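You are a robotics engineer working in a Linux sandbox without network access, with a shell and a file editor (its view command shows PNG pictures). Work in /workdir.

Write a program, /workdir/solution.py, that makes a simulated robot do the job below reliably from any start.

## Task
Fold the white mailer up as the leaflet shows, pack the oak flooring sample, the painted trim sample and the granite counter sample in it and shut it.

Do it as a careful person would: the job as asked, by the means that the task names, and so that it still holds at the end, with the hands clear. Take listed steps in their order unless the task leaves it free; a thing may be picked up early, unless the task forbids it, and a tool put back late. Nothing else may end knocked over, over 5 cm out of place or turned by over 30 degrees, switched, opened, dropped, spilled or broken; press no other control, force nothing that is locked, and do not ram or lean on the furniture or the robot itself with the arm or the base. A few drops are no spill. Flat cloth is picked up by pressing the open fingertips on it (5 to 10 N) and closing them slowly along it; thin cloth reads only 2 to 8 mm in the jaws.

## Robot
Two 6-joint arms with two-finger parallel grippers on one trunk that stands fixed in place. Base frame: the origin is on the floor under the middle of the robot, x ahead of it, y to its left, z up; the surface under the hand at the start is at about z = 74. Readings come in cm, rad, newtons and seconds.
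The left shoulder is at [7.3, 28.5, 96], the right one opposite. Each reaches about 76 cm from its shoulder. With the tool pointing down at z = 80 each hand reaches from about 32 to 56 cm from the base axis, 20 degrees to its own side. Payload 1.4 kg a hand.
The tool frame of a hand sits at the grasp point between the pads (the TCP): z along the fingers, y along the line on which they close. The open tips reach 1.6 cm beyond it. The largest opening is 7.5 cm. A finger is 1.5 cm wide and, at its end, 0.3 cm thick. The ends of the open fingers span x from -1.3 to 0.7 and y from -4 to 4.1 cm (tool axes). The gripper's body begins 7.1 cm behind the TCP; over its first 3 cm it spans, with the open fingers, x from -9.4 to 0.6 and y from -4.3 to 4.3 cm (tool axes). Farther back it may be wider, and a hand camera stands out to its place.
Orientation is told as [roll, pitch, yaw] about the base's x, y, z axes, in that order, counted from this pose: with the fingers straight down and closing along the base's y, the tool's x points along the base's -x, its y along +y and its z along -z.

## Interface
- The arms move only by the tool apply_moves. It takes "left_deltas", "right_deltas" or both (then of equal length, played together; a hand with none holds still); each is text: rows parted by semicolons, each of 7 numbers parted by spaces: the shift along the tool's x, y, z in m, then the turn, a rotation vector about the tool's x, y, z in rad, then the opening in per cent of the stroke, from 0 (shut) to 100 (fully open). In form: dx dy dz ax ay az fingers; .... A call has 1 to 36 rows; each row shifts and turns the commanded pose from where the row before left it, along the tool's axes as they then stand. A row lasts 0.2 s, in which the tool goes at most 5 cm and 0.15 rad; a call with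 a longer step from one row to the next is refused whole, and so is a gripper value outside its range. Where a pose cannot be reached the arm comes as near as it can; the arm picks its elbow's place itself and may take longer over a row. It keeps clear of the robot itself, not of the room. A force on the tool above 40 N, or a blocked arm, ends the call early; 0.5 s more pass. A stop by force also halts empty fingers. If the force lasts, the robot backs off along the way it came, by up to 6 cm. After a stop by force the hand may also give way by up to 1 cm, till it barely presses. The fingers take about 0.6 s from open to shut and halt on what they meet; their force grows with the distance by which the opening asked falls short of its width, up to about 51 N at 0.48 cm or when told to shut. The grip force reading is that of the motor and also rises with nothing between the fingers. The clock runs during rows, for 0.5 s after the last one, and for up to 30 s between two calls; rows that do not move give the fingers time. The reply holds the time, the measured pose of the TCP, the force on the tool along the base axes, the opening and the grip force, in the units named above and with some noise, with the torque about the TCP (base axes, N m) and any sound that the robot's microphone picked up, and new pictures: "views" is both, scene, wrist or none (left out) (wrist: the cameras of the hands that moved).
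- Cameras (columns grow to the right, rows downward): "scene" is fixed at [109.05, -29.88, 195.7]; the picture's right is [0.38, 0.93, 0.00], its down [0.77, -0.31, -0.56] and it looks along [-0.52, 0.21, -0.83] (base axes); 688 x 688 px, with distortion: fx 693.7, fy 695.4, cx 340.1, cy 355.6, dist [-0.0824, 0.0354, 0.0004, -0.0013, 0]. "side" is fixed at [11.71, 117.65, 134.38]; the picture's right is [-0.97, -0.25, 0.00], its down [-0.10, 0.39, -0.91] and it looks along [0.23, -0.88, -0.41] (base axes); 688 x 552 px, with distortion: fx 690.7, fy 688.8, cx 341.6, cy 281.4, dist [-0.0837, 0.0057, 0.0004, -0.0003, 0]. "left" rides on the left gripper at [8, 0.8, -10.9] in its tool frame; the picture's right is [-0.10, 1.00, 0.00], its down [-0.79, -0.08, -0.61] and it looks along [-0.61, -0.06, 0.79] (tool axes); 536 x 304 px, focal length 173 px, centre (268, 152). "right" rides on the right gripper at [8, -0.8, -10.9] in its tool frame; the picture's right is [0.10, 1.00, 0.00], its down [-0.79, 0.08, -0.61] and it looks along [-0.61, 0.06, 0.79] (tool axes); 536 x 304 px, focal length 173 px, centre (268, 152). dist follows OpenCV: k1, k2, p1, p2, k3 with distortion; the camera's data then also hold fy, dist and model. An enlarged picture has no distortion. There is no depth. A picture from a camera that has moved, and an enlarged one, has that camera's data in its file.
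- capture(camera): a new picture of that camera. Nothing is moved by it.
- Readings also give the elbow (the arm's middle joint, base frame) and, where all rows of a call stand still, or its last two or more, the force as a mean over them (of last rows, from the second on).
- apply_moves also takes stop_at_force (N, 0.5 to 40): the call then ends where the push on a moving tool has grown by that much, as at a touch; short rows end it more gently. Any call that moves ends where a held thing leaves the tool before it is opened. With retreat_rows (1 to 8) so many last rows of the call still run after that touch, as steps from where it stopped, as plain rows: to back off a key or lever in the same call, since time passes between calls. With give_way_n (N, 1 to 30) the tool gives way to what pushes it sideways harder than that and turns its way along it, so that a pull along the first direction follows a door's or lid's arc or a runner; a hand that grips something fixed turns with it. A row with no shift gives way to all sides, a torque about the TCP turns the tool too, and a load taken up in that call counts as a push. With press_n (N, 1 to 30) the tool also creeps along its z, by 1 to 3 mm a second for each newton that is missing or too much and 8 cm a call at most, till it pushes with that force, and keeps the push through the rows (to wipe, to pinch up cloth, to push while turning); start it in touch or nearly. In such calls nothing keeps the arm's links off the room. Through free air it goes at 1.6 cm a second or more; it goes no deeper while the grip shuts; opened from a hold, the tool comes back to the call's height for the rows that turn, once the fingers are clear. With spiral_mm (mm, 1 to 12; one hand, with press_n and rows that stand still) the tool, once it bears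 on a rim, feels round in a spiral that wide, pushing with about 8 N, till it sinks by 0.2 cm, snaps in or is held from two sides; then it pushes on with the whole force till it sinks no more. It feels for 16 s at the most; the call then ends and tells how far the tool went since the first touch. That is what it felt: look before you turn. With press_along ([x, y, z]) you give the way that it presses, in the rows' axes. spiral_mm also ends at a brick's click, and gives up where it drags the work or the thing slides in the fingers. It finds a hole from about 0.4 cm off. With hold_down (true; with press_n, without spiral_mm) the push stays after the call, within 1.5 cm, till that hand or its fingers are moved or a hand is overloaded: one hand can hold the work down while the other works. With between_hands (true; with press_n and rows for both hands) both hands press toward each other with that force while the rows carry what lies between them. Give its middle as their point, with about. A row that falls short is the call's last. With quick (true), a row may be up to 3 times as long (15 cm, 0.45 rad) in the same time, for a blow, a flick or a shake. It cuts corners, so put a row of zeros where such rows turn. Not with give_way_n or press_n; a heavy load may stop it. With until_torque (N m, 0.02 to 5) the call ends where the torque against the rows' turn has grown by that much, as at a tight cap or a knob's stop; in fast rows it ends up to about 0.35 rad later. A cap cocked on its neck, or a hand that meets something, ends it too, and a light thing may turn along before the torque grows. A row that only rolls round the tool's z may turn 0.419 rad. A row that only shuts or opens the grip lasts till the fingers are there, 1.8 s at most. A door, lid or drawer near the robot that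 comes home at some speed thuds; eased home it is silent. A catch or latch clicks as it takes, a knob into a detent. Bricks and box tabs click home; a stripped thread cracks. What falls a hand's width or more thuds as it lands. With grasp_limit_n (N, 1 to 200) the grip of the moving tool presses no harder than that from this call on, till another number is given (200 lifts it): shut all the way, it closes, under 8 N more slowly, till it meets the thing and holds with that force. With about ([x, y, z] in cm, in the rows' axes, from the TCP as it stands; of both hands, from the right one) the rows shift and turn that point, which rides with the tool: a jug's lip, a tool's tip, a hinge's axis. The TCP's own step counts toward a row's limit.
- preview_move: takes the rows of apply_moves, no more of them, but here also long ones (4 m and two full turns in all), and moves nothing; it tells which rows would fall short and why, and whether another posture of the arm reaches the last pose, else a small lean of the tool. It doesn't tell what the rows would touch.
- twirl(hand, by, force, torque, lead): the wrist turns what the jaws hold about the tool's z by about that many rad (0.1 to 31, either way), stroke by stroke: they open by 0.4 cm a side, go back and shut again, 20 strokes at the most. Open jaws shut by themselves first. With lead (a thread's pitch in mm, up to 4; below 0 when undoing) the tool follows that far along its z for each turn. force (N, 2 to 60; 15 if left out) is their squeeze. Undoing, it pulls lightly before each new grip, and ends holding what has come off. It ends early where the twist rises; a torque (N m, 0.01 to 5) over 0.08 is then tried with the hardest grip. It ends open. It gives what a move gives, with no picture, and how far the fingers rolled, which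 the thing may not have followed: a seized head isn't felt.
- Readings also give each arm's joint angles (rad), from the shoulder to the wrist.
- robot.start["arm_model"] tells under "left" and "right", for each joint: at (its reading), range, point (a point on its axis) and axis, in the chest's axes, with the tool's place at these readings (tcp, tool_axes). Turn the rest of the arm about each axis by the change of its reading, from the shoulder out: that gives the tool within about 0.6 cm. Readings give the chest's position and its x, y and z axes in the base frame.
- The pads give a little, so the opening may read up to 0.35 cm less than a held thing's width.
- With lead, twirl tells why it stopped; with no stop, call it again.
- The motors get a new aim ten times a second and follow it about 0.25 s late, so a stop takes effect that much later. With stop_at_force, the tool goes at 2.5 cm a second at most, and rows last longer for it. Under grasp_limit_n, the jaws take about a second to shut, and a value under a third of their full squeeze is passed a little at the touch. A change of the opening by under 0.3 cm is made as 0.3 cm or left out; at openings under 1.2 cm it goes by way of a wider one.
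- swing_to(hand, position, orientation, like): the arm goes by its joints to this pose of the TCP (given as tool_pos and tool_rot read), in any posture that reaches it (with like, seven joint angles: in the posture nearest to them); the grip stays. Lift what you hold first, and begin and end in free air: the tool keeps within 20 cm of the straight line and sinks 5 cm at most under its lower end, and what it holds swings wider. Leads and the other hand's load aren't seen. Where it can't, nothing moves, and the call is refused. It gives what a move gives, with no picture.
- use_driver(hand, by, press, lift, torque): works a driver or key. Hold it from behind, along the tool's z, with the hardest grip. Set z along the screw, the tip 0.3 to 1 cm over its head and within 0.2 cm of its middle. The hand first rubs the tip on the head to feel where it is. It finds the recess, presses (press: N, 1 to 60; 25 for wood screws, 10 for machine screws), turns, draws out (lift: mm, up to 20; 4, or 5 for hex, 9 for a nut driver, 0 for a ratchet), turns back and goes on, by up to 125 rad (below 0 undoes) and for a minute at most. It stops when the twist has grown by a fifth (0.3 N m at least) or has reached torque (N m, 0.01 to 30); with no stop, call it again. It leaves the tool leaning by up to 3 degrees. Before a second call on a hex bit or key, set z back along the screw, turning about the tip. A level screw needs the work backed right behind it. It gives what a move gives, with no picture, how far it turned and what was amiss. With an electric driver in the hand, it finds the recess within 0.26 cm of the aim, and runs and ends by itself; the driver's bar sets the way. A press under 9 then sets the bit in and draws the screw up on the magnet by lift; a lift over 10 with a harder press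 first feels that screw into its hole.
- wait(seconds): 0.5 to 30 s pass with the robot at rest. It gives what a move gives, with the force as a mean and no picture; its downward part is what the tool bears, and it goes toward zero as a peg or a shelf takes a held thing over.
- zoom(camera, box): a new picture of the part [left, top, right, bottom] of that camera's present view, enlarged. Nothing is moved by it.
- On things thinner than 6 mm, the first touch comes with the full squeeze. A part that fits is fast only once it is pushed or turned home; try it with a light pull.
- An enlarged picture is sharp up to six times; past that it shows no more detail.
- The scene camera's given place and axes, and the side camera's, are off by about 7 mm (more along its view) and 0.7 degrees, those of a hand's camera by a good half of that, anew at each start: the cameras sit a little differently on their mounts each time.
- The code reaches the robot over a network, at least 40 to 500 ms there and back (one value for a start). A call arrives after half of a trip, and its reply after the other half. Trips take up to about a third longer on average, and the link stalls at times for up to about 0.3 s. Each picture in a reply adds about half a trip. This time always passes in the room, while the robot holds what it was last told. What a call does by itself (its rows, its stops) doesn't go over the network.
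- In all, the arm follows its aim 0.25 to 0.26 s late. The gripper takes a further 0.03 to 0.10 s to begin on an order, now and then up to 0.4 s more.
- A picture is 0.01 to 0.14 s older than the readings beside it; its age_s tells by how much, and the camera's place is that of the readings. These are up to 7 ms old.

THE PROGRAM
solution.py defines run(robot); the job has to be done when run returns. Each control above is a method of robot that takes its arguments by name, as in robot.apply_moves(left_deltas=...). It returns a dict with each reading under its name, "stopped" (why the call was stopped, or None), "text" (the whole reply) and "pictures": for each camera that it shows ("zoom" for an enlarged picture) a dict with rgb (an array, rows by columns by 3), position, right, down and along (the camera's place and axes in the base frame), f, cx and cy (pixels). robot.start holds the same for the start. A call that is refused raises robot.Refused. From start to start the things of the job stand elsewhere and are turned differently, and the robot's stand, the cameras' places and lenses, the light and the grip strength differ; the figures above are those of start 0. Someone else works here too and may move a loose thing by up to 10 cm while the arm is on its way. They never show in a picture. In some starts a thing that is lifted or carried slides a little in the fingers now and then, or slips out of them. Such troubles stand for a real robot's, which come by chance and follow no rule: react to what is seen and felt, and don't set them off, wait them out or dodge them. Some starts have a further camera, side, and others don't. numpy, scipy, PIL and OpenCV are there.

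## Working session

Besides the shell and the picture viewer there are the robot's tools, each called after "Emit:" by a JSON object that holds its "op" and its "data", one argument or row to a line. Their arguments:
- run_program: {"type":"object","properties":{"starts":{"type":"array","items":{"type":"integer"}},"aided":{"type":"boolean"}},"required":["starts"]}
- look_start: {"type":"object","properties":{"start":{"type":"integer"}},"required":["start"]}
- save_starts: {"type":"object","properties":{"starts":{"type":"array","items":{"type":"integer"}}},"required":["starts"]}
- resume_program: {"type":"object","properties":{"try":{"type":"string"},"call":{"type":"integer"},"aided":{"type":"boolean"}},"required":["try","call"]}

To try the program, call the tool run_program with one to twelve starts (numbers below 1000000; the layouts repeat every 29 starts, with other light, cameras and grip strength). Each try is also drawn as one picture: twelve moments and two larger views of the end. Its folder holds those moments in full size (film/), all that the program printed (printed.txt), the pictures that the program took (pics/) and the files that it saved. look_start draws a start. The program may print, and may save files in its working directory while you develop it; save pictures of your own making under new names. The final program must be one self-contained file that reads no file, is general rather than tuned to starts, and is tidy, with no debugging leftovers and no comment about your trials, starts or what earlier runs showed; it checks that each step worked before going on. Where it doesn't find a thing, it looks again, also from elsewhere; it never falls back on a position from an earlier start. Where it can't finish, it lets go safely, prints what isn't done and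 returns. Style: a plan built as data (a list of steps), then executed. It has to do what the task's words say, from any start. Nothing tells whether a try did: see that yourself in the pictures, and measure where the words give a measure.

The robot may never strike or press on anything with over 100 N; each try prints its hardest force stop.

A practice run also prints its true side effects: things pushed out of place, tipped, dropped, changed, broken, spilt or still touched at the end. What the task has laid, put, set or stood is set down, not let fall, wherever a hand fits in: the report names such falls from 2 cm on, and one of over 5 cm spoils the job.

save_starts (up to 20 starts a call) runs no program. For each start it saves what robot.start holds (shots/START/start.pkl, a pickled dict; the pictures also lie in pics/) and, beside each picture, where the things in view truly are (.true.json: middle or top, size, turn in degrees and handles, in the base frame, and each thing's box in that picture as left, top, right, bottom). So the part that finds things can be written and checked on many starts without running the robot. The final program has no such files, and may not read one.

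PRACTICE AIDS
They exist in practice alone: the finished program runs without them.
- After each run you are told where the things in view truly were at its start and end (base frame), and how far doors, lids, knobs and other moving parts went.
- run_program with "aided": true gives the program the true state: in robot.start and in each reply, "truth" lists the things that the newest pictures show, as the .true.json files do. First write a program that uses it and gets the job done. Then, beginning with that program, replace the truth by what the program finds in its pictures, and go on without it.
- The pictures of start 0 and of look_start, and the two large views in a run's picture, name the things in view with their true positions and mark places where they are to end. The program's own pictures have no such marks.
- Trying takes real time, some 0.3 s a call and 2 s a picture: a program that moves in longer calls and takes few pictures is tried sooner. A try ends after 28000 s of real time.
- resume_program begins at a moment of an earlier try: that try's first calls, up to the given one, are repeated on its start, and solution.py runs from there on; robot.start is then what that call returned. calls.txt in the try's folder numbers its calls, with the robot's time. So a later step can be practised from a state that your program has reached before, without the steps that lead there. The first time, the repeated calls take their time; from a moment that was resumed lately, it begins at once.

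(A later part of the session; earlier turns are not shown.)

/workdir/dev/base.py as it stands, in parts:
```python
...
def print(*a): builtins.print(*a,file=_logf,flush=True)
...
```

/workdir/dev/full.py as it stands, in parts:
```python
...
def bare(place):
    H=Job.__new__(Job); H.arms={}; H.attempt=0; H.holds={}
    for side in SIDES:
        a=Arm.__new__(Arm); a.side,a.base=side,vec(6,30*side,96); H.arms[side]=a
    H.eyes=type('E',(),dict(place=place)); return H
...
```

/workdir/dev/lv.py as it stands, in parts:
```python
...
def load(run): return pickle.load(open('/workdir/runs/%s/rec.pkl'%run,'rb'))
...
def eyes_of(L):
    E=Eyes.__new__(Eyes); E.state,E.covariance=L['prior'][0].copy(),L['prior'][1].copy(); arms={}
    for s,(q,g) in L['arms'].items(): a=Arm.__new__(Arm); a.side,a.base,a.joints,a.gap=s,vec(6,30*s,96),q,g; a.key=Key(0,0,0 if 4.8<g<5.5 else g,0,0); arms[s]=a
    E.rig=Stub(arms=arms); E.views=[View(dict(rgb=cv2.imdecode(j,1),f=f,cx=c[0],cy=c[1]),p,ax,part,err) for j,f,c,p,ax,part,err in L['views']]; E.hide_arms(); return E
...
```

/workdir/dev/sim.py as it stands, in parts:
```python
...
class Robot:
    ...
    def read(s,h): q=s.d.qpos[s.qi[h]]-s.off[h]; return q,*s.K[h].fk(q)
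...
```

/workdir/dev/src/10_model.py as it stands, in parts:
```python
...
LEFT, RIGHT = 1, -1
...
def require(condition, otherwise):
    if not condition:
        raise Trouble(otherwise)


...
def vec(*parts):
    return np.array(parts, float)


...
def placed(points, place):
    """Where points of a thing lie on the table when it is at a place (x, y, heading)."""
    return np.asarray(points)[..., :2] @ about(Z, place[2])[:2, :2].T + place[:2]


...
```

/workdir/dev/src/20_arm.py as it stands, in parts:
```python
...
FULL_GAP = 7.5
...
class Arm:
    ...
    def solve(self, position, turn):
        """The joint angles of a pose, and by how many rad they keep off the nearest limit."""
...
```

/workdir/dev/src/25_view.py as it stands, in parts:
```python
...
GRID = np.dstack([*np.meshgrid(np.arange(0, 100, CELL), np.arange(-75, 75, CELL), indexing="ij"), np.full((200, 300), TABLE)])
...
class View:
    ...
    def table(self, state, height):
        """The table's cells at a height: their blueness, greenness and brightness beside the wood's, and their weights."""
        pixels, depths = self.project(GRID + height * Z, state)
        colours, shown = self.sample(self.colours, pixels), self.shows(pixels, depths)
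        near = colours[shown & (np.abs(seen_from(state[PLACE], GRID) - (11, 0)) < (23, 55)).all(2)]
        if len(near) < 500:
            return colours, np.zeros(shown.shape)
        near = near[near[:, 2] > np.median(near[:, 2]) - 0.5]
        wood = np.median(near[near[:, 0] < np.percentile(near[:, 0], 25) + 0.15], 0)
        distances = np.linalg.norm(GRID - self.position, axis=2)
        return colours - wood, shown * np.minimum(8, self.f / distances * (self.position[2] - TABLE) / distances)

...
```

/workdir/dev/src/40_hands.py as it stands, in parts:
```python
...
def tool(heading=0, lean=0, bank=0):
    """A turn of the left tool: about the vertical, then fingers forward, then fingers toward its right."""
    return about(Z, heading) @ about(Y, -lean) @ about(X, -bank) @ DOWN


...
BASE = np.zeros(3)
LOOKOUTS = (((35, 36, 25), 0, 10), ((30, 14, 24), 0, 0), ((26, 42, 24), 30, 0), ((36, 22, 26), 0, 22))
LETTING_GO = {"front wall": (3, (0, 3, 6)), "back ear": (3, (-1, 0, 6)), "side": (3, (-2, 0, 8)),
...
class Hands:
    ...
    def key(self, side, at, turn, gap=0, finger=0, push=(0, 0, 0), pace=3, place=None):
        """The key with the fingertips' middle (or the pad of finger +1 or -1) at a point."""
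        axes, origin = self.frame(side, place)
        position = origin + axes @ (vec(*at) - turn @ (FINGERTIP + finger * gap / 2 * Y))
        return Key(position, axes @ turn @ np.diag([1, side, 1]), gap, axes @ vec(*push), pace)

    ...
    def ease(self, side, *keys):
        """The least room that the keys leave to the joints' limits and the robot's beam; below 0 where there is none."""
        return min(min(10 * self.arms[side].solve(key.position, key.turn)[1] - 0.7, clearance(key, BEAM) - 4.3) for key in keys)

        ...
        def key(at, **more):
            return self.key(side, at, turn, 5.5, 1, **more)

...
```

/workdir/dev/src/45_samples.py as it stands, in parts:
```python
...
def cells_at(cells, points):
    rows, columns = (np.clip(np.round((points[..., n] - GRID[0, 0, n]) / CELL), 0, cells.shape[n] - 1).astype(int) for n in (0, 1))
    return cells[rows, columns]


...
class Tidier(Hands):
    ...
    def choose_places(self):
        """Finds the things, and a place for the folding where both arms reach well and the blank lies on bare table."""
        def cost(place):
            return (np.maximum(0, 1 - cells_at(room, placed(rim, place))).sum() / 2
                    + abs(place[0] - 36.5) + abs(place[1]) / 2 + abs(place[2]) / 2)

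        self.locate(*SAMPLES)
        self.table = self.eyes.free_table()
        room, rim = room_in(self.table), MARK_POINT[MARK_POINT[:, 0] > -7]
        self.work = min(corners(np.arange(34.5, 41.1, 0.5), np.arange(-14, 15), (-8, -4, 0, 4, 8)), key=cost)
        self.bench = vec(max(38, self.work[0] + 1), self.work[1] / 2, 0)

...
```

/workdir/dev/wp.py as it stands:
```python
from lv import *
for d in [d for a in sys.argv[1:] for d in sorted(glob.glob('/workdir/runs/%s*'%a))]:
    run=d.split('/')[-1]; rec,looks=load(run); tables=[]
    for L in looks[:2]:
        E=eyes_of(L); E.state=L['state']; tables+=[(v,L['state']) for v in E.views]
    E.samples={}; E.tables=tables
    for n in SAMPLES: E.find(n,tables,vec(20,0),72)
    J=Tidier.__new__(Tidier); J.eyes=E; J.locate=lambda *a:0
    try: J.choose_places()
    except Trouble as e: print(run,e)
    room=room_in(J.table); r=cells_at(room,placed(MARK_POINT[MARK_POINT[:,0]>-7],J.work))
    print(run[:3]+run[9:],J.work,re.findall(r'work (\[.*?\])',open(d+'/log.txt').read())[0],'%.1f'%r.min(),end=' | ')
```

View /workdir/pics/m.png

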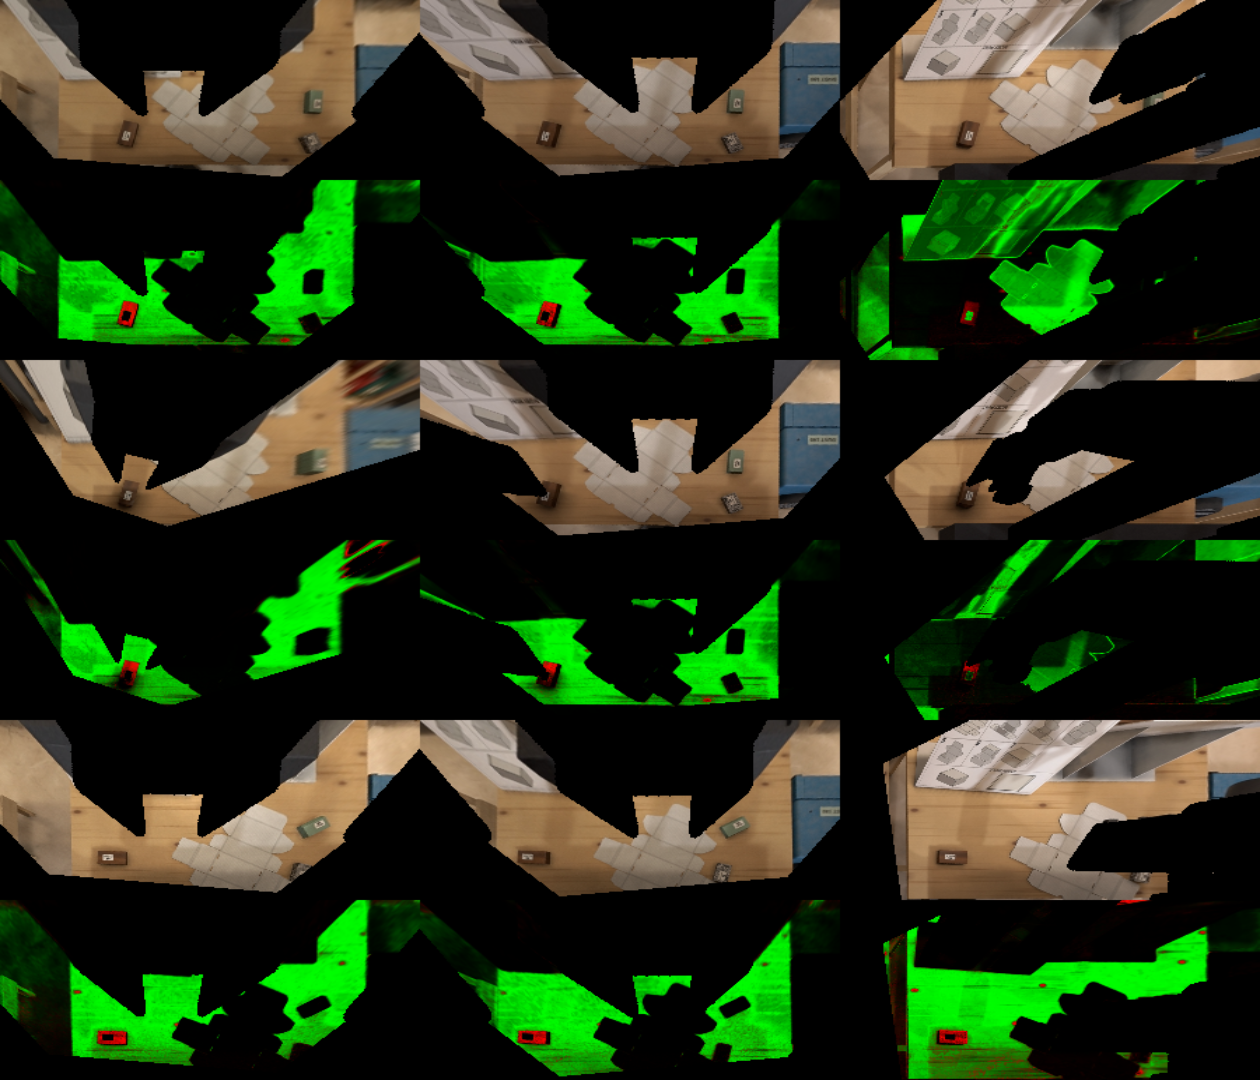

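```bash
cd /workdir/dev; python3 - <<'EOF'
def sub(f,a,b,n=1):
    s=open(f).read(); assert s.count(a)==n,(f,a,s.count(a)); open(f,'w').write(s.replace(a,b))
sub('src/25_view.py','''        wood = np.median(near[near[:, 0] < np.percentile(near[:, 0], 25) + 0.15], 0)
''','''        warmest = np.sort(near[:, 0])[min(len(near) // 4, 500)]
        wood = np.median(near[near[:, 0] < warmest + 0.17], 0)
''')
sub('src/45_samples.py','''        self.bench = vec(max''','''        require(cells_at(room, placed(rim, self.work)).min() > -4, "the table has no room for the blank where both arms reach")
        self.bench = vec(max''')
EOF
python3 fs2.py 039 040 043 | python3 -c "
import sys,re
L=[(l.split()[0],re.findall(r'(\w{3}) ([\d.]+) / ([\d.]+)',l)) for l in sys.stdin]
for k in range(3): print(L[0][1][k][0],sorted((x[1][k][1],x[0]) for x in L)[:4],sorted((x[1][k][2],x[0]) for x in L)[-3:])"; python3 fs3.py 039 040 043;python3 wp.py 039 040 043 | tr '|' '\n' | awk '{print}' | sed 's/ \+/ /g' | tr '\n' '|'
cat > wr.py <<'EOF'
"""checks the wood reference in every recorded view: colour of true bare wood near the mailer's sides"""
from lv import *
import multiprocessing as mp
def one(d):
    run=d.split('/')[-1]; rec,looks=load(run); out=[]
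    for i,L in enumerate(looks):
        if not L['tag'].startswith(('find_sample','survey')): continue
        E=eyes_of(L); s=L['state']
        for k,v in enumerate(E.views):
            c,w=v.table(s,0); m=(w>.7)&(np.abs(GRID[...,1])<45)&(np.abs(GRID[...,0]-44)<11)
            if m.sum()>300:
                cc=c[m]; cc=cc[cc[:,0]<np.percentile(cc[:,0],15)+.15]; out.append((np.median(cc,0),run,i,k))
    return out
if __name__=='__main__':
    with mp.Pool(2) as p: R=sum(p.map(one,[d for a in sys.argv[1:] for d in sorted(glob.glob('/workdir/runs/%s*'%a))]),[])
    A=np.array([r[0] for r in R]); print(len(R),A.mean(0),A.std(0))
    for r in sorted(R,key=lambda r:-np.abs(r[0]/(.11,.03,.5)).max())[:12]: print(r)
EOF
python3 wr.py 039 040 043
```

```text
oak [('0.51', '039_start15'), ('0.52', '040_start4'), ('0.54', '040_start13'), ('0.54', '040_start17')] [('0.40', '040_start2'), ('0.41', '039_start8'), ('0.41', '040_start8')]
pai [('0.62', '040_start11'), ('0.62', '043_start24'), ('0.64', '039_start15'), ('0.65', '043_start30')] [('0.40', '043_start57'), ('0.41', '039_start9'), ('0.41', '040_start17')]
gra [('0.23', '043_start19'), ('0.31', '040_start8'), ('0.63', '039_start16'), ('0.66', '039_start9')] [('0.48', '040_start12'), ('0.48', '043_start12'), ('0.51', '040_start8')]
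oak 59 true [('0.48', '039_start15', 59), ('0.49', '040_start13', 47), ('0.50', '040_start13', 3), ('0.51', '040_start13', 2), ('0.52', '040_start17', 43), ('0.52', '040_start8', 52)] med 0.63
   false [('0.30', '039_start1', 4), ('0.27', '043_start39', 2), ('0.27', '043_start19', 6), ('0.26', '043_start19', 7), ('0.26', '039_start18', 2)]
pai 80 true [('0.56', '039_start23', 45), ('0.57', '040_start7', 47), ('0.59', '039_start9', 51), ('0.59', '043_start39', 48), ('0.60', '039_start18', 49), ('0.61', '039_start21', 2)] med 0.68
   false [('0.34', '043_start27', 50), ('0.33', '040_start2', 5), ('0.32', '039_start18', 49), ('0.32', '039_start2', 5), ('0.32', '040_start2', 4)]
gra 72 true [('0.23', '043_start19', 3), ('0.58', '039_start9', 53), ('0.60', '043_start30', 55), ('0.60', '043_start30', 3), ('0.60', '043_start29', 3), ('0.60', '039_start8', 4)] med 0.68
   false [('0.44', '040_start26', 3), ('0.41', '043_start32', 55), ('0.41', '043_start27', 3), ('0.41', '039_start15', 3), ('0.41', '040_start13', 51)]
0391 [35. 0. 0.] [35. 0. 0.] 1.0 | 03912 [37. 0. 0.] [37. 0. 0.] 0.5 | 03915 [35. -3. 0.] [35. -3. 0.] 1.0 | 03916 [38. 0. 0.] [37.5 0. 0. ] 0.5 | 03918 [38. 0. 0.] [38. 0. 0.] 0.5 | 0392 [34.5 -9. 0. ] [34.5 -9. 0. ] 1.0 | 03920 [38. 1. 0.] [38. 0. 0.] 0.5 | 03921 [36.5 0. 0. ] [36.5 0. 0. ] 3.5 | 03923 [38. 0. 0.] [38. 0. 0.] 0.5 | 0395 [37. 0. 0.] [37. 0. 0.] 0.5 | 0398 [35. 0. 0.] [35. 0. 0.] 1.0 | 0399 [36.5 0. 0. ] [36.5 0. 0. ] 1.0 | 04011 [37.5 0. 0. ] [37.5 0. 0. ] 0.5 | 04012 [37. 0. 0.] [37. 0. 0.] 0.5 | 04013 [36.5 0. 0. ] [36.5 0. 0. ] 0.7 | 04017 [36.5 0. 0. ] [36.5 0. 0. ] 3.3 | 0402 [34.5 -9. 0. ] [34.5 -9. 0. ] 1.0 | 04020 [38. 1. 0.] [38. 0. 0.] 0.5 | 04022 [36.5 0. 0. ] [36.5 0. 0. ] 4.0 | 04026 [36.5 0. 0. ] [36.5 0. 0. ] 4.0 | 0404 [ 35. -14. 0.]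 [ 35. -14. 0.] 0.5 | 0406 [36.5 0. 0. ] [36.5 0. 0. ] 4.0 | 0407 [36.5 0. 0. ] [36.5 0. 0. ] 1.0 | 0408 [35.5 0. 0. ] [35.5 0. 0. ] 1.0 | 04312 [37. 0. 0.] [37. 0. 0.] 0.5 | 043_start19 the table has no room for the blank where both arms reach|04319 [ 41. -14. -8.] [36.5 0. 0. ] -8.1 | 04320 [38. 1. 0.] [38. 0. 0.] 0.5 | 04322 [36.5 0. 0. ] [36.5 0. 0. ] 4.0 | 04324 [36.5 0. 0. ] [36.5 0. 0. ] 1.0 | 04327 [36.5 0. 0. ] [36.5 0. 0. ] 4.5 | 04329 [36.5 -8. 0. ] [36.5 -8. 0. ] 1.0 | 04330 [35.5 0. 0. ] [35.5 0. 0. ] 1.0 | 04332 [34.5 0. 0. ] [34.5 0. 0. ] 1.0 | 04334 [37.5 0. 0. ] [37.5 0. 0. ] 0.5 | 04339 [36.5 0. 0. ] [36.5 0. 0. ] 4.0 | 04357 [35.5 0. 0. ] [35.5 0. 0. ] 0.5 | |849 [ 0.01 -0.   -0.04] [0.05 0.   0.08]
(array([ 0.46, -0.01,  0.16], dtype=float32), '039_start20', 6, 1)
(array([ 0.46, -0.01,  0.2 ], dtype=float32), '039_start20', 12, 1)
(array([ 0.45, -0.01,  0.18], dtype=float32), '043_start19', 9, 1)
(array([ 0.41, -0.01,  0.16], dtype=float32), '040_start20', 5, 1)
(array([ 0.41, -0.01,  0.16], dtype=float32), '043_start20', 5, 1)
(array([ 0.41, -0.01,  0.19], dtype=float32), '043_start20', 6, 1)
(array([ 0.41, -0.01,  0.18], dtype=float32), '040_start20', 6, 1)
(array([ 0.3 , -0.03, -0.24], dtype=float32), '043_start19', 5, 1)
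(array([ 0.3 , -0.03, -0.23], dtype=float32), '043_start19', 1, 1)
(array([ 0.28, -0.02, -0.19], dtype=float32), '043_start19', 9, 0)
(array([-0.27, -0.05, -0.67], dtype=float32), '039_start21', 52, 0)
(array([ 0.27, -0.03, -0.18], dtype=float32), '043_start19', 4, 1)
```

```bash
cd /workdir/dev; sed -n 1,32p ../runs/043_start27/log.txt | cut -c1-220; awk '/^== stand the front/,/^== fold the right front/' ../runs/043_start34/log.txt | cut -c1-220; cat full.py | head -30
```

```text
== find the mailer and the samples call 0 t0
  L0 c4 t2 survey<locate q0.91 [33.2  4.2  9.1] d [ 0.1 -0.2 -0.9]
  L1 c8 t7 survey<locate q0.91 [32.8  4.2  8.7] d [-0.3 -0.2 -1.3]
     find oak f [48.8 38.8 18. ] d [ 0.4 -0.6 -1. ]
     find paint [ 49.5 -36.5  35. ] d [-1.  -0.5 -6. ]
     find grani [ 51.7 -17.  170. ] d [-0.8 -0.5 -2. ]
     work [36.5  0.   0. ] bench [38.  0.  0.]
== make room for the folding call 8 t7
  L2 c12 t11 find_sample<approach q0.93 [32.8  4.2  8.7] d [-0.3 -0.2 -1.3]
     find grani [ 51.5 -16.8 172.5] d [-1.  -0.3  0.5]
  L3 c21 t23 find_sample<shift q0.93 [32.9  4.2  8.7] d [-0.2 -0.2 -1.3]
     find grani [ 56. -25.   0.] d [-0.9 -0.4  0. ]
== lay out the blank call 21 t23
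  L4 c25 t29 reach<slide_blank q0.90 [32.7  3.8  8.2] d [-0.4 -0.6 -1.8]
  L5 c29 t34 slide_blank<lay_out_blank q0.97 [35.3  1.3  3. ] d [-0.5 -0.7 -2. ]
  L6 c33 t37 reach<slide_blank q0.97 [35.3  1.3  3. ] d [-0.5 -0.7 -2. ]
  L7 c37 t42 slide_blank<lay_out_blank q0.97 [36.   0.5  1.5] d [-0.4 -0.7 -1.5]
== crease the left back ear call 37 t42
  L8 c41 t46 reach<arrive q0.96 [36.1  0.4  1.4] d [-0.3 -0.8 -1.6]
  L9 c47 t58 fold_back_ear q0.95 [36.1  0.4  1.3] d [-0.3 -0.8 -1.7] lbe=43(42)
  L10 c51 t61 reach<arrive q0.96 [36.1  0.4  1.2] d [-0.3 -0.8 -1.8]
  L11 c55 t68 fold_back_ear q0.95 [36.1  0.4  1.3] d [-0.3 -0.8 -1.7] lbe=93(91)
== crease the left inner wall call 55 t68
  L12 c59 t71 reach<arrive q0.94 [36.1  0.4  1.2] d [-0.3 -0.8 -1.8]
  L13 c64 t81 lift_inner_wall q0.95 [36.1  0.4  1.3] d [-0.3 -0.7 -1.7] lwt=16(11) liw=19(23)
== crease the right back ear call 64 t81
  L14 c68 t85 reach<arrive q0.94 [36.   0.3  1.2] d [-0.4 -0.8 -1.8]
  L15 c74 t98 fold_back_ear q0.95 [36.1  0.3  1.2] d [-0.3 -0.8 -1.8] rbe=42(42)
  L16 c78 t100 reach<arrive q0.95 [36.1  0.3  1.3] d [-0.3 -0.8 -1.7]
  L17 c82 t108 fold_back_ear q0.96 [36.   0.3  1.3] d [-0.4 -0.8 -1.7] rbe=88(88)
== crease the right inner wall call 82 t108
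  L18 c86 t111 reach<arrive q0.96 [36.   0.3  1.3] d [-0.4 -0.8 -1.7]
== stand the front wall up call 78 t107
  L18 c82 t110 reach<arrive q0.89 [37.8 -0.3 -2.6] d [-0.9  0.3  0.4]
  L19 c89 t129 crease_front_wall<stand_front_wall q0.75 [35.9 -0.9  5.7] d [-0.8  0.1  0.7] fw=9(8) lfe=-11 rfe=7(1) row=-2(-12) riw=36(34)
  TROUBLE the front wall stays down @ stand_front_wall>crease_front_wall call 89 | l tip [-5.2 38.1 16.1] gap 7.50 F [ 0.5 -0.5  0.1] | r tip [ 1.5 24.   6.7] gap 3.01 F [-4.7  2.3  0.4]
  L20 c94 t136 back_off q0.78 [35.8 -0.9  5.7] d [-0.9  0.1  0.7]
== stand the front wall up attempt 1 call 94 t136
  L21 c98 t142 reach<arrive q0.72 [35.7 -0.6  5.9] d [-1.   0.4  0.9] rwt=9(22)
  L22 c106 t163 crease_front_wall<stand_front_wall q0.81 [35.8  0.2  7.4] d [-1.1  0.3  0.4] fw=24(24) liw=7(7)
  L23 c110 t168 reach<slide_blank q0.83 [35.8  0.6  7.5] d [-1.1  0.7  0.5] lfe=-3(1)
  L24 c114 t174 slide_blank<lay_out_blank q0.84 [36.8 -0.   1.2] d [-1.2  0.8  1.2] rwt=16(22)
  L25 c118 t178 reach<arrive q0.86 [36.9 -0.1  1.2] d [-1.1  0.7  1.2]
  L26 c130 t200 stand_front_wall q0.89 [36.8 -0.2  1. ] d [-1.1  0.7  1. ] fw=94(94) lfe=-39(-38) rfe=-49(-38)
== fold the right front ear in call 130 t200
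import glob
exec(''.join(open(p).read() for p in sorted(glob.glob('/workdir/dev/src/*.py'))))
np.set_printoptions(suppress=True, precision=1, linewidth=250)
def bare(place):
    H=Job.__new__(Job); H.arms={}; H.attempt=0; H.holds={}
    for side in SIDES:
        a=Arm.__new__(Arm); a.side,a.base=side,vec(6,30*side,96); H.arms[side]=a
    H.eyes=type('E',(),dict(place=place)); return H
def cloud(place,A):
    R,T=panel_frames(place,[A[c] for c in CREASES])
    return np.vstack([np.vstack(np.linspace(P.outline,np.roll(P.outline,1,0),12))@R[i].T+T[i] for i,P in enumerate(PANELS.values())])
```

```bash
cd /workdir/dev; grep -n -B6 -A8 "TROUBLE" ../runs/043_start27/log.txt | cut -c1-230; cat cl.py | head -20; python3 cl.py 043_start34 82 90 2>&1 | cut -c1-260; grep -h -B1 "front wall stays down" ../runs/0[34]*/log.txt | cut -c1-200 | grep -v "^--" | tail -12
```

```text
65-  L43 c217 t313 lock_side q0.88 [37.9 -0.5  1.2] d [-0.5 -1.2 -1.8] rfe=90(90) rwt=87(91) riw=93(89)
66-== stand the box free call 217 t313
67-  L44 c222 t319 place_box q0.87 [37.9 -0.4  1.5] d [-0.5 -1.2 -2.5]
68-== pack the oak flooring sample call 222 t319
69-  L45 c227 t325 find_sample<approach q0.80 [37.9 -0.5  1.6] d [-0.5 -1.3 -2.4]
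70-     find oak f [49.2 38.  20. ] d [ 0.9 -1.4  1. ]
71:  TROUBLE the oak flooring sample is not in the jaws @ pack>lay_in>grasp>check_load call 228 | l tip [12.2 38.2  0.4] gap 0.00 F [-0.4  0.7  2.4] | r tip [-12.   36.4  16.2] gap 7.46 F [ 0.5 -0.9 -0.2]
72-  L46 c233 t334 back_off q0.80 [37.9 -0.5  1.5] d [-0.5 -1.3 -2.5]
73-== pack the oak flooring sample attempt 1 call 233 t334
74-  L47 c238 t339 find_sample<approach q0.80 [37.9 -0.4  1.6] d [-0.5 -1.2 -2.4]
75-     find oak f [55.3 41.1 17. ] d [ 0.8 -1.8 -2. ]
76-  L48 c243 t345 find_sample<approach q0.78 [37.9 -0.5  1.6] d [-0.5 -1.3 -2.4]
77-     find oak f [55.4 41.2 20. ] d [ 0.9 -1.6  1. ]
78-  L49 c248 t356 lay_in<pack q0.79 [37.9 -0.4  1.4] d [-0.5 -1.2 -2.6]
79-== pack the painted trim sample call 254 t369
"""cl.py RUN from to [keys]: per call readings and truth"""
from lv import *
rec,looks=load(sys.argv[1]); keys=sys.argv[4:]
np.set_printoptions(precision=1)
for n in range(int(sys.argv[2]),int(sys.argv[3])+1):
    name,kw,r=rec[n]
    if 't' not in r: continue
    T={t['name'].replace('white mailer ',''):t for t in r.get('truth') or []}
    o=[]
    for k in keys:
        for m,t in T.items():
            if m.startswith(k): o.append('%s=%s'%(k,t['now'] if 'now' in t else '%s y%s%s'%(t['centre'],t['yaw'],' tilt%s'%t['tilt'] if t.get('tilt') else ''))); break
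    print(n,'t%.0f'%r['t'],*['%s[%d] %s g%.2f F%s'%(h[0],kw[h+'_deltas'].count(';')+1,np.array(r[h+'_tool_pos']),r[h+'_gripper_width'],np.array(r[h+'_force'])) for h in('left','right') if h+'_deltas' in kw],*o)
83 t114 r[12] [ 39.7 -19.8  77.8] g0.22 F[-0.4 -2.   4.5]
84 t119 l[20] [28.1 36.6 91.5] g7.50 F[ 1.7 -0.5  0. ]
85 t127 r[36] [ 40.4 -20.7  77. ] g1.51 F[-0.6  1.   0.5]
86 t129 r[5] [ 40.  -26.1  81.7] g3.01 F[-4.7  2.3  0.4]
90 t134 l[6] [ 27.2  36.9 100.7] g7.50 F[-2.6 -0.2 -2.1]
  L21 c102 t150 crease_front_wall<stand_front_wall q0.84 [31.8 -1.9 18.9] d [-0.4  0.5  0.9] riw=28(18)
  TROUBLE the front wall stays down @ stand_front_wall>crease_front_wall call 102 | l tip [ 7.4 38.4 15.8] gap 7.50 F [0.1 1.  0.1] | r tip [-0.3 23.1  6.8] gap 3.01 F [-0.3  0.7 -1.7]
  L19 c89 t129 crease_front_wall<stand_front_wall q0.75 [35.9 -0.9  5.7] d [-0.8  0.1  0.7] fw=9(8) lfe=-11 rfe=7(1) row=-2(-12) riw=36(34)
  TROUBLE the front wall stays down @ stand_front_wall>crease_front_wall call 89 | l tip [-5.2 38.1 16.1] gap 7.50 F [ 0.5 -0.5  0.1] | r tip [ 1.5 24.   6.7] gap 3.01 F [-4.7  2.3  0.4]
```

```bash
cd /workdir/dev; python3 - <<'EOF'
from full import *
H=bare(BASE)
for at,h,l in (*LOOKOUTS,((28,28,24),0,-15),((30,28,24),0,-20),((20,46,24),50,-10)):
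    k=H.key(LEFT,at,tool(h,l),FULL_GAP,place=BASE); print(at,h,l,'%.1f'%H.ease(LEFT,k),np.degrees(H.arms[1].solve(k.position,k.turn)[0]),'cam',k.position+k.turn@vec(8,.8,-10.9),k.turn@vec(-.61,-.06,.79)*10)
EOF
python3 - <<'EOF'
def sub(f,a,b,n=1):
    s=open(f).read(); assert s.count(a)==n,(f,a,s.count(a)); open(f,'w').write(s.replace(a,b))
sub('/workdir/dev/src/40_hands.py','((36, 22, 26), 0, 22))','((28, 28, 24), 0, -15), ((36, 22, 26), 0, 22))')
EOF
cat build.sh; cat pre.py | head -30
```

```text
(35, 36, 25) 0 10 2.0 [11.2  5.3 92.2 72.6  1.9 11.1] cam [ 25.   36.8 109.9] [ 7.4 -0.6 -6.7]
(30, 14, 24) 0 0 0.6 [-29.4  11.9  87.7  80.3  -0.  -29.4] cam [ 22.   14.8 110.5] [ 6.1 -0.6 -7.9]
(26, 42, 24) 30 0 0.9 [30.8  1.2 99.8 79.  -0.   0.8] cam [ 18.7  38.7 110.5] [ 5.6  2.5 -7.9]
(36, 22, 26) 0 22 3.8 [-16.3  -2.8  99.5  62.1  -6.  -15.2] cam [ 23.9  22.8 108.6] [ 8.6 -0.6 -5. ]
(28, 28, 24) 0 -15 -1.2 [-3.7 12.6 91.6 90.8  1.  -3.6] cam [ 23.5  28.8 112.1] [ 3.8 -0.6 -9.2]
(30, 28, 24) 0 -20 -2.2 [-3.3 21.7 82.  96.3  1.1 -3.1] cam [ 26.8  28.8 112.5] [ 3.  -0.6 -9.5]
(20, 46, 24) 50 -10 -0.5 [49.1  6.2 97.1 86.7  0.2 -0.9] cam [ 15.7  42.1 111.7] [ 3.4  3.2 -8.8]
#!/bin/bash
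# usage: build.sh final | build.sh ['python lines appended to the dev build']
cd /workdir/dev
if [ "$1" = final ]; then cat src/*.py > ../solution.py; else (cat src/*.py exp/head.py; [ -n "$RES" ] && python3 resume.py ${RES/:/ }; echo "$1") > ../solution.py; fi
python3 -m py_compile ../solution.py && wc -l ../solution.py
"""pre-flight: runs the built solution.py on the stand-in with a layout. usage: [N=lines] [FILM=s] pre.py START"""
import sys,os,pickle,time; sys.path.insert(0,'/workdir/dev'); import sim, numpy as np, lay
s=int(sys.argv[1]); d='/tmp/pre%d'%s; os.makedirs(d,exist_ok=True); os.chdir(d); os.system('rm -f %s/*'%d)
p,S=lay.layout(s); r=sim.Robot(box=p,samples={n:q for n,(q,_) in S.items()},edge=lay.EDGE[s],crease=1.3,pics=True,err=1.,seed=s)
r.every=float(os.environ.get('FILM',0)); t=time.time()
g={'__name__':'sol'}; exec(open('/workdir/solution.py').read(),g); g['run'](r)
os.system('cut -c1-190 log.txt | tail -%s'%os.environ.get('N','12')); print(r.near,'%.0fs'%(time.time()-t)); print({k:(round(v),r.when[k]) for k,v in r.hits.items() if v>1 and not any(w in k[0] for w in('pad','blade'))})
if r.film: r.sheet(cols=6,size=320,film=r.film[::1+len(r.film)//37])
```

```bash
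cd /workdir/dev; sed -i 's/((28, 28, 24), 0, -15), /((22, 47, 22), 55, 0), /' src/40_hands.py; python3 - <<'EOF'
from full import *
H=bare(BASE)
for at,h,l in LOOKOUTS:
    k=H.key(LEFT,at,tool(h,l),FULL_GAP,place=BASE); print(at,h,l,'%.1f'%H.ease(LEFT,k))
EOF
grep -n LOOKOUTS src/40_hands.py; ./build.sh 'TRIES=5'; GAP=1 N=30 timeout 560 python3 pre.py 0 | cut -c1-200
```

```text
(35, 36, 25) 0 10 2.0
(30, 14, 24) 0 0 0.6
(26, 42, 24) 30 0 0.9
(22, 47, 22) 55 0 1.7
(36, 22, 26) 0 22 3.8
32:LOOKOUTS = (((35, 36, 25), 0, 10), ((30, 14, 24), 0, 0), ((26, 42, 24), 30, 0), ((22, 47, 22), 55, 0), ((36, 22, 26), 0, 22))
116:        for number, (at, heading, lean) in enumerate(LOOKOUTS):
1939 ../solution.py
  L68 c374 t492 lower_lid<shut_lid q0.74 [37.5  0.4 -2.8] d [ 0.1 -0.1 -0.1] lid=56(57) lwt=100(80)
  L69 c378 t494 lower_lid<shut_lid q0.76 [37.3  0.4 -3.4] d [ 0.1 -0.  -0. ] lid=66(67) tuck=117(124)
  L70 c384 t506 shut_lid q0.88 [37.2  0.3 -2.3] d [ 0.1 -0.1  0. ] tuck=105(103)
  TROUBLE the lid springs up @ shut_lid call 384 | l tip [-11.5  36.6  16.1] gap 7.50 F [ 3.4  0.2 -0.8] | r tip [-8.7 37.2 15.9] gap 7.50 F [ 1.   0.7 -3.4]
  L71 c389 t510 back_off q0.90 [37.1  0.3 -2.3] d [ 0.1 -0.1  0. ]
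== shut the lid attempt 1 call 389 t510
  L72 c393 t515 reach<lower_lid q0.82 [37.2  0.3 -2.3] d [ 0.1 -0.1  0. ] rwt=100(80)
  L73 c398 t521 lower_lid<shut_lid q0.76 [37.7  0.2 -4. ] d [ 0.2 -0.2 -0. ] lid=48(60) tuck=92(82)
  L74 c402 t523 lower_lid<shut_lid q0.64 [37.9  0.  -4.9] d [ 0.2 -0.3  0.1] lid=53(70) tuck=118(85) lw=92(96)
  L75 c406 t525 lower_lid<shut_lid q0.74 [38.2 -0.1 -5.4] d [ 0.2 -0.2  0.1] lid=78(79) tuck=122(75)
  L76 c412 t537 shut_lid q0.78 [38.2 -0.  -5.3] d [ 0.2 -0.1 -0. ] lid=55(55) tuck=95(56)
  TROUBLE the lid springs up @ shut_lid call 412 | l tip [-14.3  35.5  16. ] gap 7.50 F [5.  0.7 0.8] | r tip [-7.7 37.8 15.7] gap 7.50 F [ 1.   0.7 -3.4]
  L77 c417 t541 back_off q0.89 [38.2 -0.  -5.3] d [ 0.1 -0.1  0.1] tuck=57(56)
== shut the lid attempt 2 call 417 t541
  L78 c421 t546 reach<lower_lid q0.86 [38.2 -0.  -5.4] d [ 0.1 -0.1 -0.1]
  L79 c426 t550 lower_lid<shut_lid q0.70 [38.6  0.  -7.1] d [ 0.1 -0.1  0. ] lid=43(65) tuck=106(56)
  L80 c430 t553 lower_lid<shut_lid q0.65 [38.8 -0.  -7.9] d [ 0.1 -0.2  0.1] lid=45(75) tuck=125(58)
  L81 c434 t555 lower_lid<shut_lid q0.74 [38.9  0.  -8.4] d [ 0.1 -0.2  0. ] lid=70(85)
  L82 c440 t567 shut_lid q0.86 [38.9  0.2 -8.3] d [ 0.2 -0.1  0. ] lid=56(56) tuck=54(53) cpu 4.1
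  TROUBLE the lid springs up @ shut_lid call 440 | l tip [-16.2  34.7  16. ] gap 7.50 F [5.  0.7 0.8] | r tip [-5.7 38.2 15.8] gap 7.50 F [ 0.9  0.7 -3.4]
  L83 c445 t571 back_off q0.91 [38.9  0.1 -8.4] d [ 0.1 -0.1 -0.1]
== shut the lid attempt 3 call 445 t571
  L84 c449 t576 reach<lower_lid q0.85 [38.9  0.2 -8.4] d [ 0.1 -0.  -0.1]
  L85 c454 t580 lower_lid<shut_lid q0.68 [38.9  0.2 -8.5] d [ 0.1 -0.1  0. ] lid=42(66) tuck=106(53) cpu 2.7
  L86 c458 t583 lower_lid<shut_lid q0.69 [38.9  0.1 -8.3] d [ 0.1 -0.2  0.2] lid=47(77) tuck=127(53) rwt=107(80) cpu 2.6
  L87 c462 t585 lower_lid<shut_lid q0.72 [38.9  0.2 -8.3] d [ 0.1 -0.1  0.1] lid=63(87) tuck=115(53) cpu 2.7
  L88 c468 t597 shut_lid q0.77 [38.1  0.6 -4. ] d [ 0.2 -0.1 -0.1] lid=56(56) tuck=95(52)
  TROUBLE the lid springs up @ shut_lid call 468 | l tip [-12.6  35.7  16.1] gap 7.50 F [5.  0.7 0.8] | r tip [-7.8 38.  15.7] gap 7.50 F [ 0.9  0.7 -3.4]
== let go call 468 t597
END t600 calls 470
Could not shut the lid: the lid springs up. Not done: shut the lid.
{'hh': (3.3, 'lrail', 'rrail', 460.2), 'beam': (2.6, 'rw2', 'beam', 462.6)} 195s
{('lnbase', 'innerL'): (5, 251), ('lrail', 'topL'): (31, 271), ('rpweb', 'wingR'): (3, 278), ('rrail', 'innerR'): (6, 290), ('rrail', 'topR'): (31, 304), ('lrail', 'wingL'): (65, 401), ('lpbase', 'win
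```

```bash
cd /workdir; cp -r dev/src bak/src_044
```

```text
(no output)
```

Emit:
{"op": "run_program", "data": {
  "starts": [87,89,91,100,101,102,103,104,105,106,107,108],
  "aided": true
}}

```text
start 87: the program ran to its end; ended at 524 s after 329 calls; force stops 0; side effects: none; picture: runs/045_start87/film.png
truly, at the start (base frame, cm): white mailer middle [31.9, -15.1, 74.1], turned -69.0 degrees; oak flooring sample middle [43.6, 31.4, 74.8], turned 80.0 degrees; white mailer inside top [32.3, -15.0, 74.3], turned -69.0 degrees; painted trim sample middle [50.5, -41.6, 74.8], turned 10.0 degrees; granite counter sample middle [28.6, -39.9, 74.8], turned 11.0 degrees; white mailer right front ear middle [27.9, -28.9, 74.1], turned to -0.0 degrees (shut 90.0, open 0.0); white mailer left outer wall middle [27.2, -3.1, 74.1], turned to -0.0 degrees (shut 90.0, open 0.0); white mailer left wall top middle [25.8, 0.5, 74.1], turned to 0.0 degrees (shut 90.0, open 0.0); white mailer right outer wall middle [36.6, -27.1, 74.1], turned to -0.0 degrees (shut 90.0, open 0.0); white mailer front wall middle [23.6, -18.3, 74.1], turned to -0.0 degrees (shut 90.0, open 0.0); white mailer left inner wall middle [24.4, 4.1, 74.1], turned to 0.0 degrees (shut 90.0, open 0.0); white mailer right wall top middle [38.0, -30.7, 74.1], turned to 0.0 degrees (shut 90.0, open 0.0); white mailer left front ear middle [19.6, -7.7, 74.1], turned to -0.0 degrees (shut 90.0, open 0.0); white mailer left back ear middle [36.0, -1.3, 74.1], turned to 0.0 degrees (shut 90.0, open 0.0); white mailer right inner wall middle [39.4, -34.3, 74.1], turned to 0.0 degrees (shut 90.0, open 0.0); white mailer back wall middle [40.3, -11.8, 74.1], turned to -0.0 degrees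 (shut 90.0, open 0.0)
truly, at the end (base frame, cm): white mailer middle [36.8, -3.5, 74.1], turned -91.0 degrees; oak flooring sample middle [37.8, -3.3, 75.1], turned -90.0 degrees; white mailer inside top [37.2, -3.5, 74.3], turned -91.0 degrees; painted trim sample middle [37.3, -4.7, 76.7], turned 89.0 degrees; granite counter sample middle [28.1, -43.5, 74.8], turned -64.0 degrees; white mailer right front ear middle [33.6, -12.4, 77.6], turned to 89.5 degrees (shut 90.0, open 0.0); white mailer right wall top middle [36.7, -12.5, 81.3], turned to 88.8 degrees (shut 90.0, open 0.0); white mailer right outer wall middle [36.7, -12.8, 77.7], turned to 89.6 degrees (shut 90.0, open 0.0); white mailer right lid wing middle [42.5, -14.3, 86.4], turned to -1.3 degrees (shut 90.0, open 0.0); white mailer right inner wall middle [36.7, -12.1, 77.8], turned to 90.6 degrees (shut 90.0, open 0.0); white mailer right back ear middle [39.7, -12.5, 77.6], turned to 89.5 degrees (shut 90.0, open 0.0); white mailer left lid wing middle [42.6, 7.3, 86.4], turned to 0.0 degrees (shut 90.0, open 0.0); white mailer left wall top middle [36.8, 5.6, 81.3], turned to 89.1 degrees (shut 90.0, open 0.0); white mailer left front ear middle [33.8, 5.6, 77.6], turned to 89.5 degrees (shut 90.0, open 0.0); white mailer left outer wall middle [36.8, 5.9, 77.7], turned to 89.6 degrees (shut 90.0, open 0.0); white mailer left inner wall middle [36.8, 5.2, 77.8], turned to 90.3 degrees (shut 90.0, open 0.0)
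truly, parts that move: white mailer right front ear turns from 90 (shut) to 0 (open) degrees: -0 at the start, -74.4 to 90.2 on the way, 89.5 at the end; white mailer left outer wall turns from 90 (shut) to 0 (open) degrees: -0 at the start, -0 to 90.4 on the way, 89.6 at the end; white mailer left wall top turns from 90 (shut) to 0 (open) degrees: 0 at the start, 0 to 90.4 on the way, 89.1 at the end; white mailer right outer wall turns from 90 (shut) to 0 (open) degrees: -0 at the start, -0.3 to 90.4 on the way, 89.6 at the end; white mailer front wall turns from 90 (shut) to 0 (open) degrees: -0 at the start, -0 to 160.1 on the way, 89.2 at the end; white mailer left inner wall turns from 90 (shut) to 0 (open) degrees: 0 at the start, 0 to 129.7 on the way, 90.3 at the end; white mailer right wall top turns from 90 (shut) to 0 (open) degrees: 0 at the start, 0 to 89.9 on the way, 88.8 at the end; white mailer left front ear turns from 90 (shut) to 0 (open) degrees: -0 at the start, -74.4 to 90 on the way, 89.5 at the end
Could not pack the granite counter sample: the right hand fell short. Not done: pack the granite counter sample; fold the tuck; fold the wings; shut the lid.

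start 89: the program ran to its end; ended at 481 s after 375 calls; force stops 0; side effects: none; picture: runs/045_start89/film.png
truly, at the start (base frame, cm): white mailer middle [28.7, -6.6, 74.1], turned -86.0 degrees; oak flooring sample middle [36.5, 26.0, 74.8], turned -110.0 degrees; white mailer inside top [29.1, -6.6, 74.3], turned -86.0 degrees; painted trim sample middle [53.6, -32.1, 74.8], turned 125.0 degrees; granite counter sample middle [46.9, -44.0, 74.8], turned -121.0 degrees; white mailer left outer wall middle [27.8, 6.3, 74.1], turned to -0.0 degrees (shut 90.0, open 0.0); white mailer left front ear middle [19.1, 4.2, 74.1], turned to -0.0 degrees (shut 90.0, open 0.0); white mailer left wall top middle [27.6, 10.1, 74.1], turned to 0.0 degrees (shut 90.0, open 0.0); white mailer left back ear middle [36.7, 5.4, 74.1], turned to 0.0 degrees (shut 90.0, open 0.0); white mailer front wall middle [19.8, -7.2, 74.1], turned to 0.0 degrees (shut 90.0, open 0.0); white mailer left inner wall middle [27.3, 14.0, 74.1], turned to 0.0 degrees (shut 90.0, open 0.0); white mailer back wall middle [37.6, -6.0, 74.1], turned to -0.0 degrees (shut 90.0, open 0.0); white mailer right inner wall middle [30.1, -27.2, 74.1], turned to 0.0 degrees (shut 90.0, open 0.0); white mailer right wall top middle [29.8, -23.4, 74.1], turned to 0.0 degrees (shut 90.0, open 0.0); white mailer right outer wall middle [29.5, -19.5, 74.1], turned to -0.0 degrees (shut 90.0, open 0.0); white mailer left lid wing middle [45.6, 5.4, 74.1], turned to 0.0 degrees (shut 90.0, open 0.0)
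truly, at the end (base frame, cm): white mailer middle [36.6, -4.4, 74.1], turned -92.0 degrees; oak flooring sample middle [37.4, -4.5, 75.1], turned 89.0 degrees; white mailer inside top [37.0, -4.4, 74.3], turned -92.0 degrees; painted trim sample middle [37.3, -4.4, 76.7], turned -92.0 degrees; granite counter sample middle [37.3, -5.0, 78.3], turned -92.0 degrees; white mailer left wall top middle [36.9, 4.6, 81.2], turned to 90.5 degrees (shut 90.0, open 0.0); white mailer right wall top middle [36.4, -13.4, 81.3], turned to 88.9 degrees (shut 90.0, open 0.0); white mailer left front ear middle [33.8, 4.7, 77.6], turned to 89.5 degrees (shut 90.0, open 0.0); white mailer right front ear middle [33.3, -13.3, 77.6], turned to 89.5 degrees (shut 90.0, open 0.0); white mailer left outer wall middle [36.9, 4.9, 77.7], turned to 89.6 degrees (shut 90.0, open 0.0); white mailer right outer wall middle [36.4, -13.8, 77.7], turned to 89.6 degrees (shut 90.0, open 0.0); white mailer left inner wall middle [36.9, 4.2, 77.8], turned to 88.9 degrees (shut 90.0, open 0.0); white mailer right inner wall middle [36.4, -13.0, 77.8], turned to 90.5 degrees (shut 90.0, open 0.0); white mailer right lid wing middle [36.6, -12.5, 78.4], turned to 92.3 degrees (shut 90.0, open 0.0); white mailer left lid wing middle [37.0, 3.6, 78.4], turned to 94.2 degrees (shut 90.0, open 0.0); white mailer right back ear middle [39.3, -13.5, 77.5], turned to 89.5 degrees (shut 90.0, open 0.0)
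truly, parts that move: white mailer left outer wall turns from 90 (shut) to 0 (open) degrees: -0 at the start, -0 to 90.3 on the way, 89.6 at the end; white mailer left front ear turns from 90 (shut) to 0 (open) degrees: -0 at the start, -72.4 to 90 on the way, 89.5 at the end; white mailer left wall top turns from 90 (shut) to 0 (open) degrees: 0 at the start, 0 to 97.8 on the way, 90.5 at the end; white mailer left back ear turns from 90 (shut) to 0 (open) degrees: 0 at the start, 0 to 90.2 on the way, 89.5 at the end; white mailer front wall turns from 90 (shut) to 0 (open) degrees: 0 at the start, 0 to 159.5 on the way, 89.3 at the end; white mailer left inner wall turns from 90 (shut) to 0 (open) degrees: 0 at the start, -0.1 to 110.3 on the way, 88.9 at the end; white mailer back wall turns from 90 (shut) to 0 (open) degrees: -0 at the start, -0.3 to 91.1 on the way, 91.1 at the end; white mailer right inner wall turns from 90 (shut) to 0 (open) degrees: 0 at the start, 0 to 131.2 on the way, 90.5 at the end
The mailer is folded, packed and shut.

start 91: the program ran to its end; ended at 291 s after 189 calls; force stops 0; side effects: none; picture: runs/045_start91/film.png
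truly, at the start (base frame, cm): white mailer middle [31.4, -7.4, 74.1], turned -97.0 degrees; oak flooring sample middle [32.7, 26.5, 74.8], turned -154.0 degrees; white mailer inside top [31.8, -7.4, 74.3], turned -97.0 degrees; painted trim sample middle [50.1, -46.2, 74.8], turned -136.0 degrees; granite counter sample middle [27.5, -42.5, 74.8], turned 122.0 degrees; white mailer left front ear middle [24.0, 5.0, 74.1], turned to -0.0 degrees (shut 90.0, open 0.0); white mailer front wall middle [22.5, -6.3, 74.1], turned to 0.0 degrees (shut 90.0, open 0.0); white mailer right inner wall middle [28.9, -27.9, 74.1], turned to 0.0 degrees (shut 90.0, open 0.0); white mailer left outer wall middle [32.9, 5.4, 74.1], turned to -0.0 degrees (shut 90.0, open 0.0); white mailer right wall top middle [29.4, -24.1, 74.1], turned to 0.0 degrees (shut 90.0, open 0.0); white mailer left wall top middle [33.4, 9.3, 74.1], turned to 0.0 degrees (shut 90.0, open 0.0); white mailer right outer wall middle [29.9, -20.2, 74.1], turned to -0.0 degrees (shut 90.0, open 0.0); white mailer left back ear middle [41.5, 2.9, 74.1], turned to 0.0 degrees (shut 90.0, open 0.0); white mailer left inner wall middle [33.9, 13.1, 74.1], turned to 0.0 degrees (shut 90.0, open 0.0); white mailer back wall middle [40.3, -8.5, 74.1], turned to -0.0 degrees (shut 90.0, open 0.0); white mailer right back ear middle [38.8, -19.8, 74.1], turned to 0.0 degrees (shut 90.0, open 0.0)
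truly, at the end (base frame, cm): white mailer middle [36.3, -9.3, 76.3], turned -66.0 degrees; oak flooring sample middle [32.3, 28.3, 74.8], turned -180.0 degrees; white mailer inside top [36.7, -9.1, 76.3], turned -66.0 degrees; painted trim sample middle [50.1, -46.2, 74.8], turned -136.0 degrees; granite counter sample middle [27.5, -42.5, 74.8], turned 122.0 degrees; white mailer front wall middle [32.9, -10.7, 81.6], turned to 89.5 degrees (shut 90.0, open 0.0); white mailer left inner wall middle [31.5, 8.2, 82.8], turned to 2.5 degrees (shut 90.0, open 0.0); white mailer right front ear middle [38.6, -18.2, 80.8], turned to 85.4 degrees (shut 90.0, open 0.0); white mailer left wall top middle [31.5, 5.5, 80.1], turned to 13.0 degrees (shut 90.0, open 0.0); white mailer right back ear middle [46.5, -14.4, 77.9], turned to 92.0 degrees (shut 90.0, open 0.0); white mailer right outer wall middle [41.5, -21.1, 76.3], turned to -3.1 degrees (shut 90.0, open 0.0); white mailer left front ear middle [31.2, -1.6, 80.5], turned to 88.6 degrees (shut 90.0, open 0.0); white mailer left outer wall middle [32.0, 2.3, 78.0], turned to 35.1 degrees (shut 90.0, open 0.0); white mailer right wall top middle [43.0, -24.6, 76.3], turned to 18.9 degrees (shut 90.0, open 0.0); white mailer back wall middle [43.9, -5.9, 75.6], turned to 43.8 degrees (shut 90.0, open 0.0); white mailer right inner wall middle [45.0, -27.0, 78.5], turned to 24.4 degrees (shut 90.0, open 0.0)
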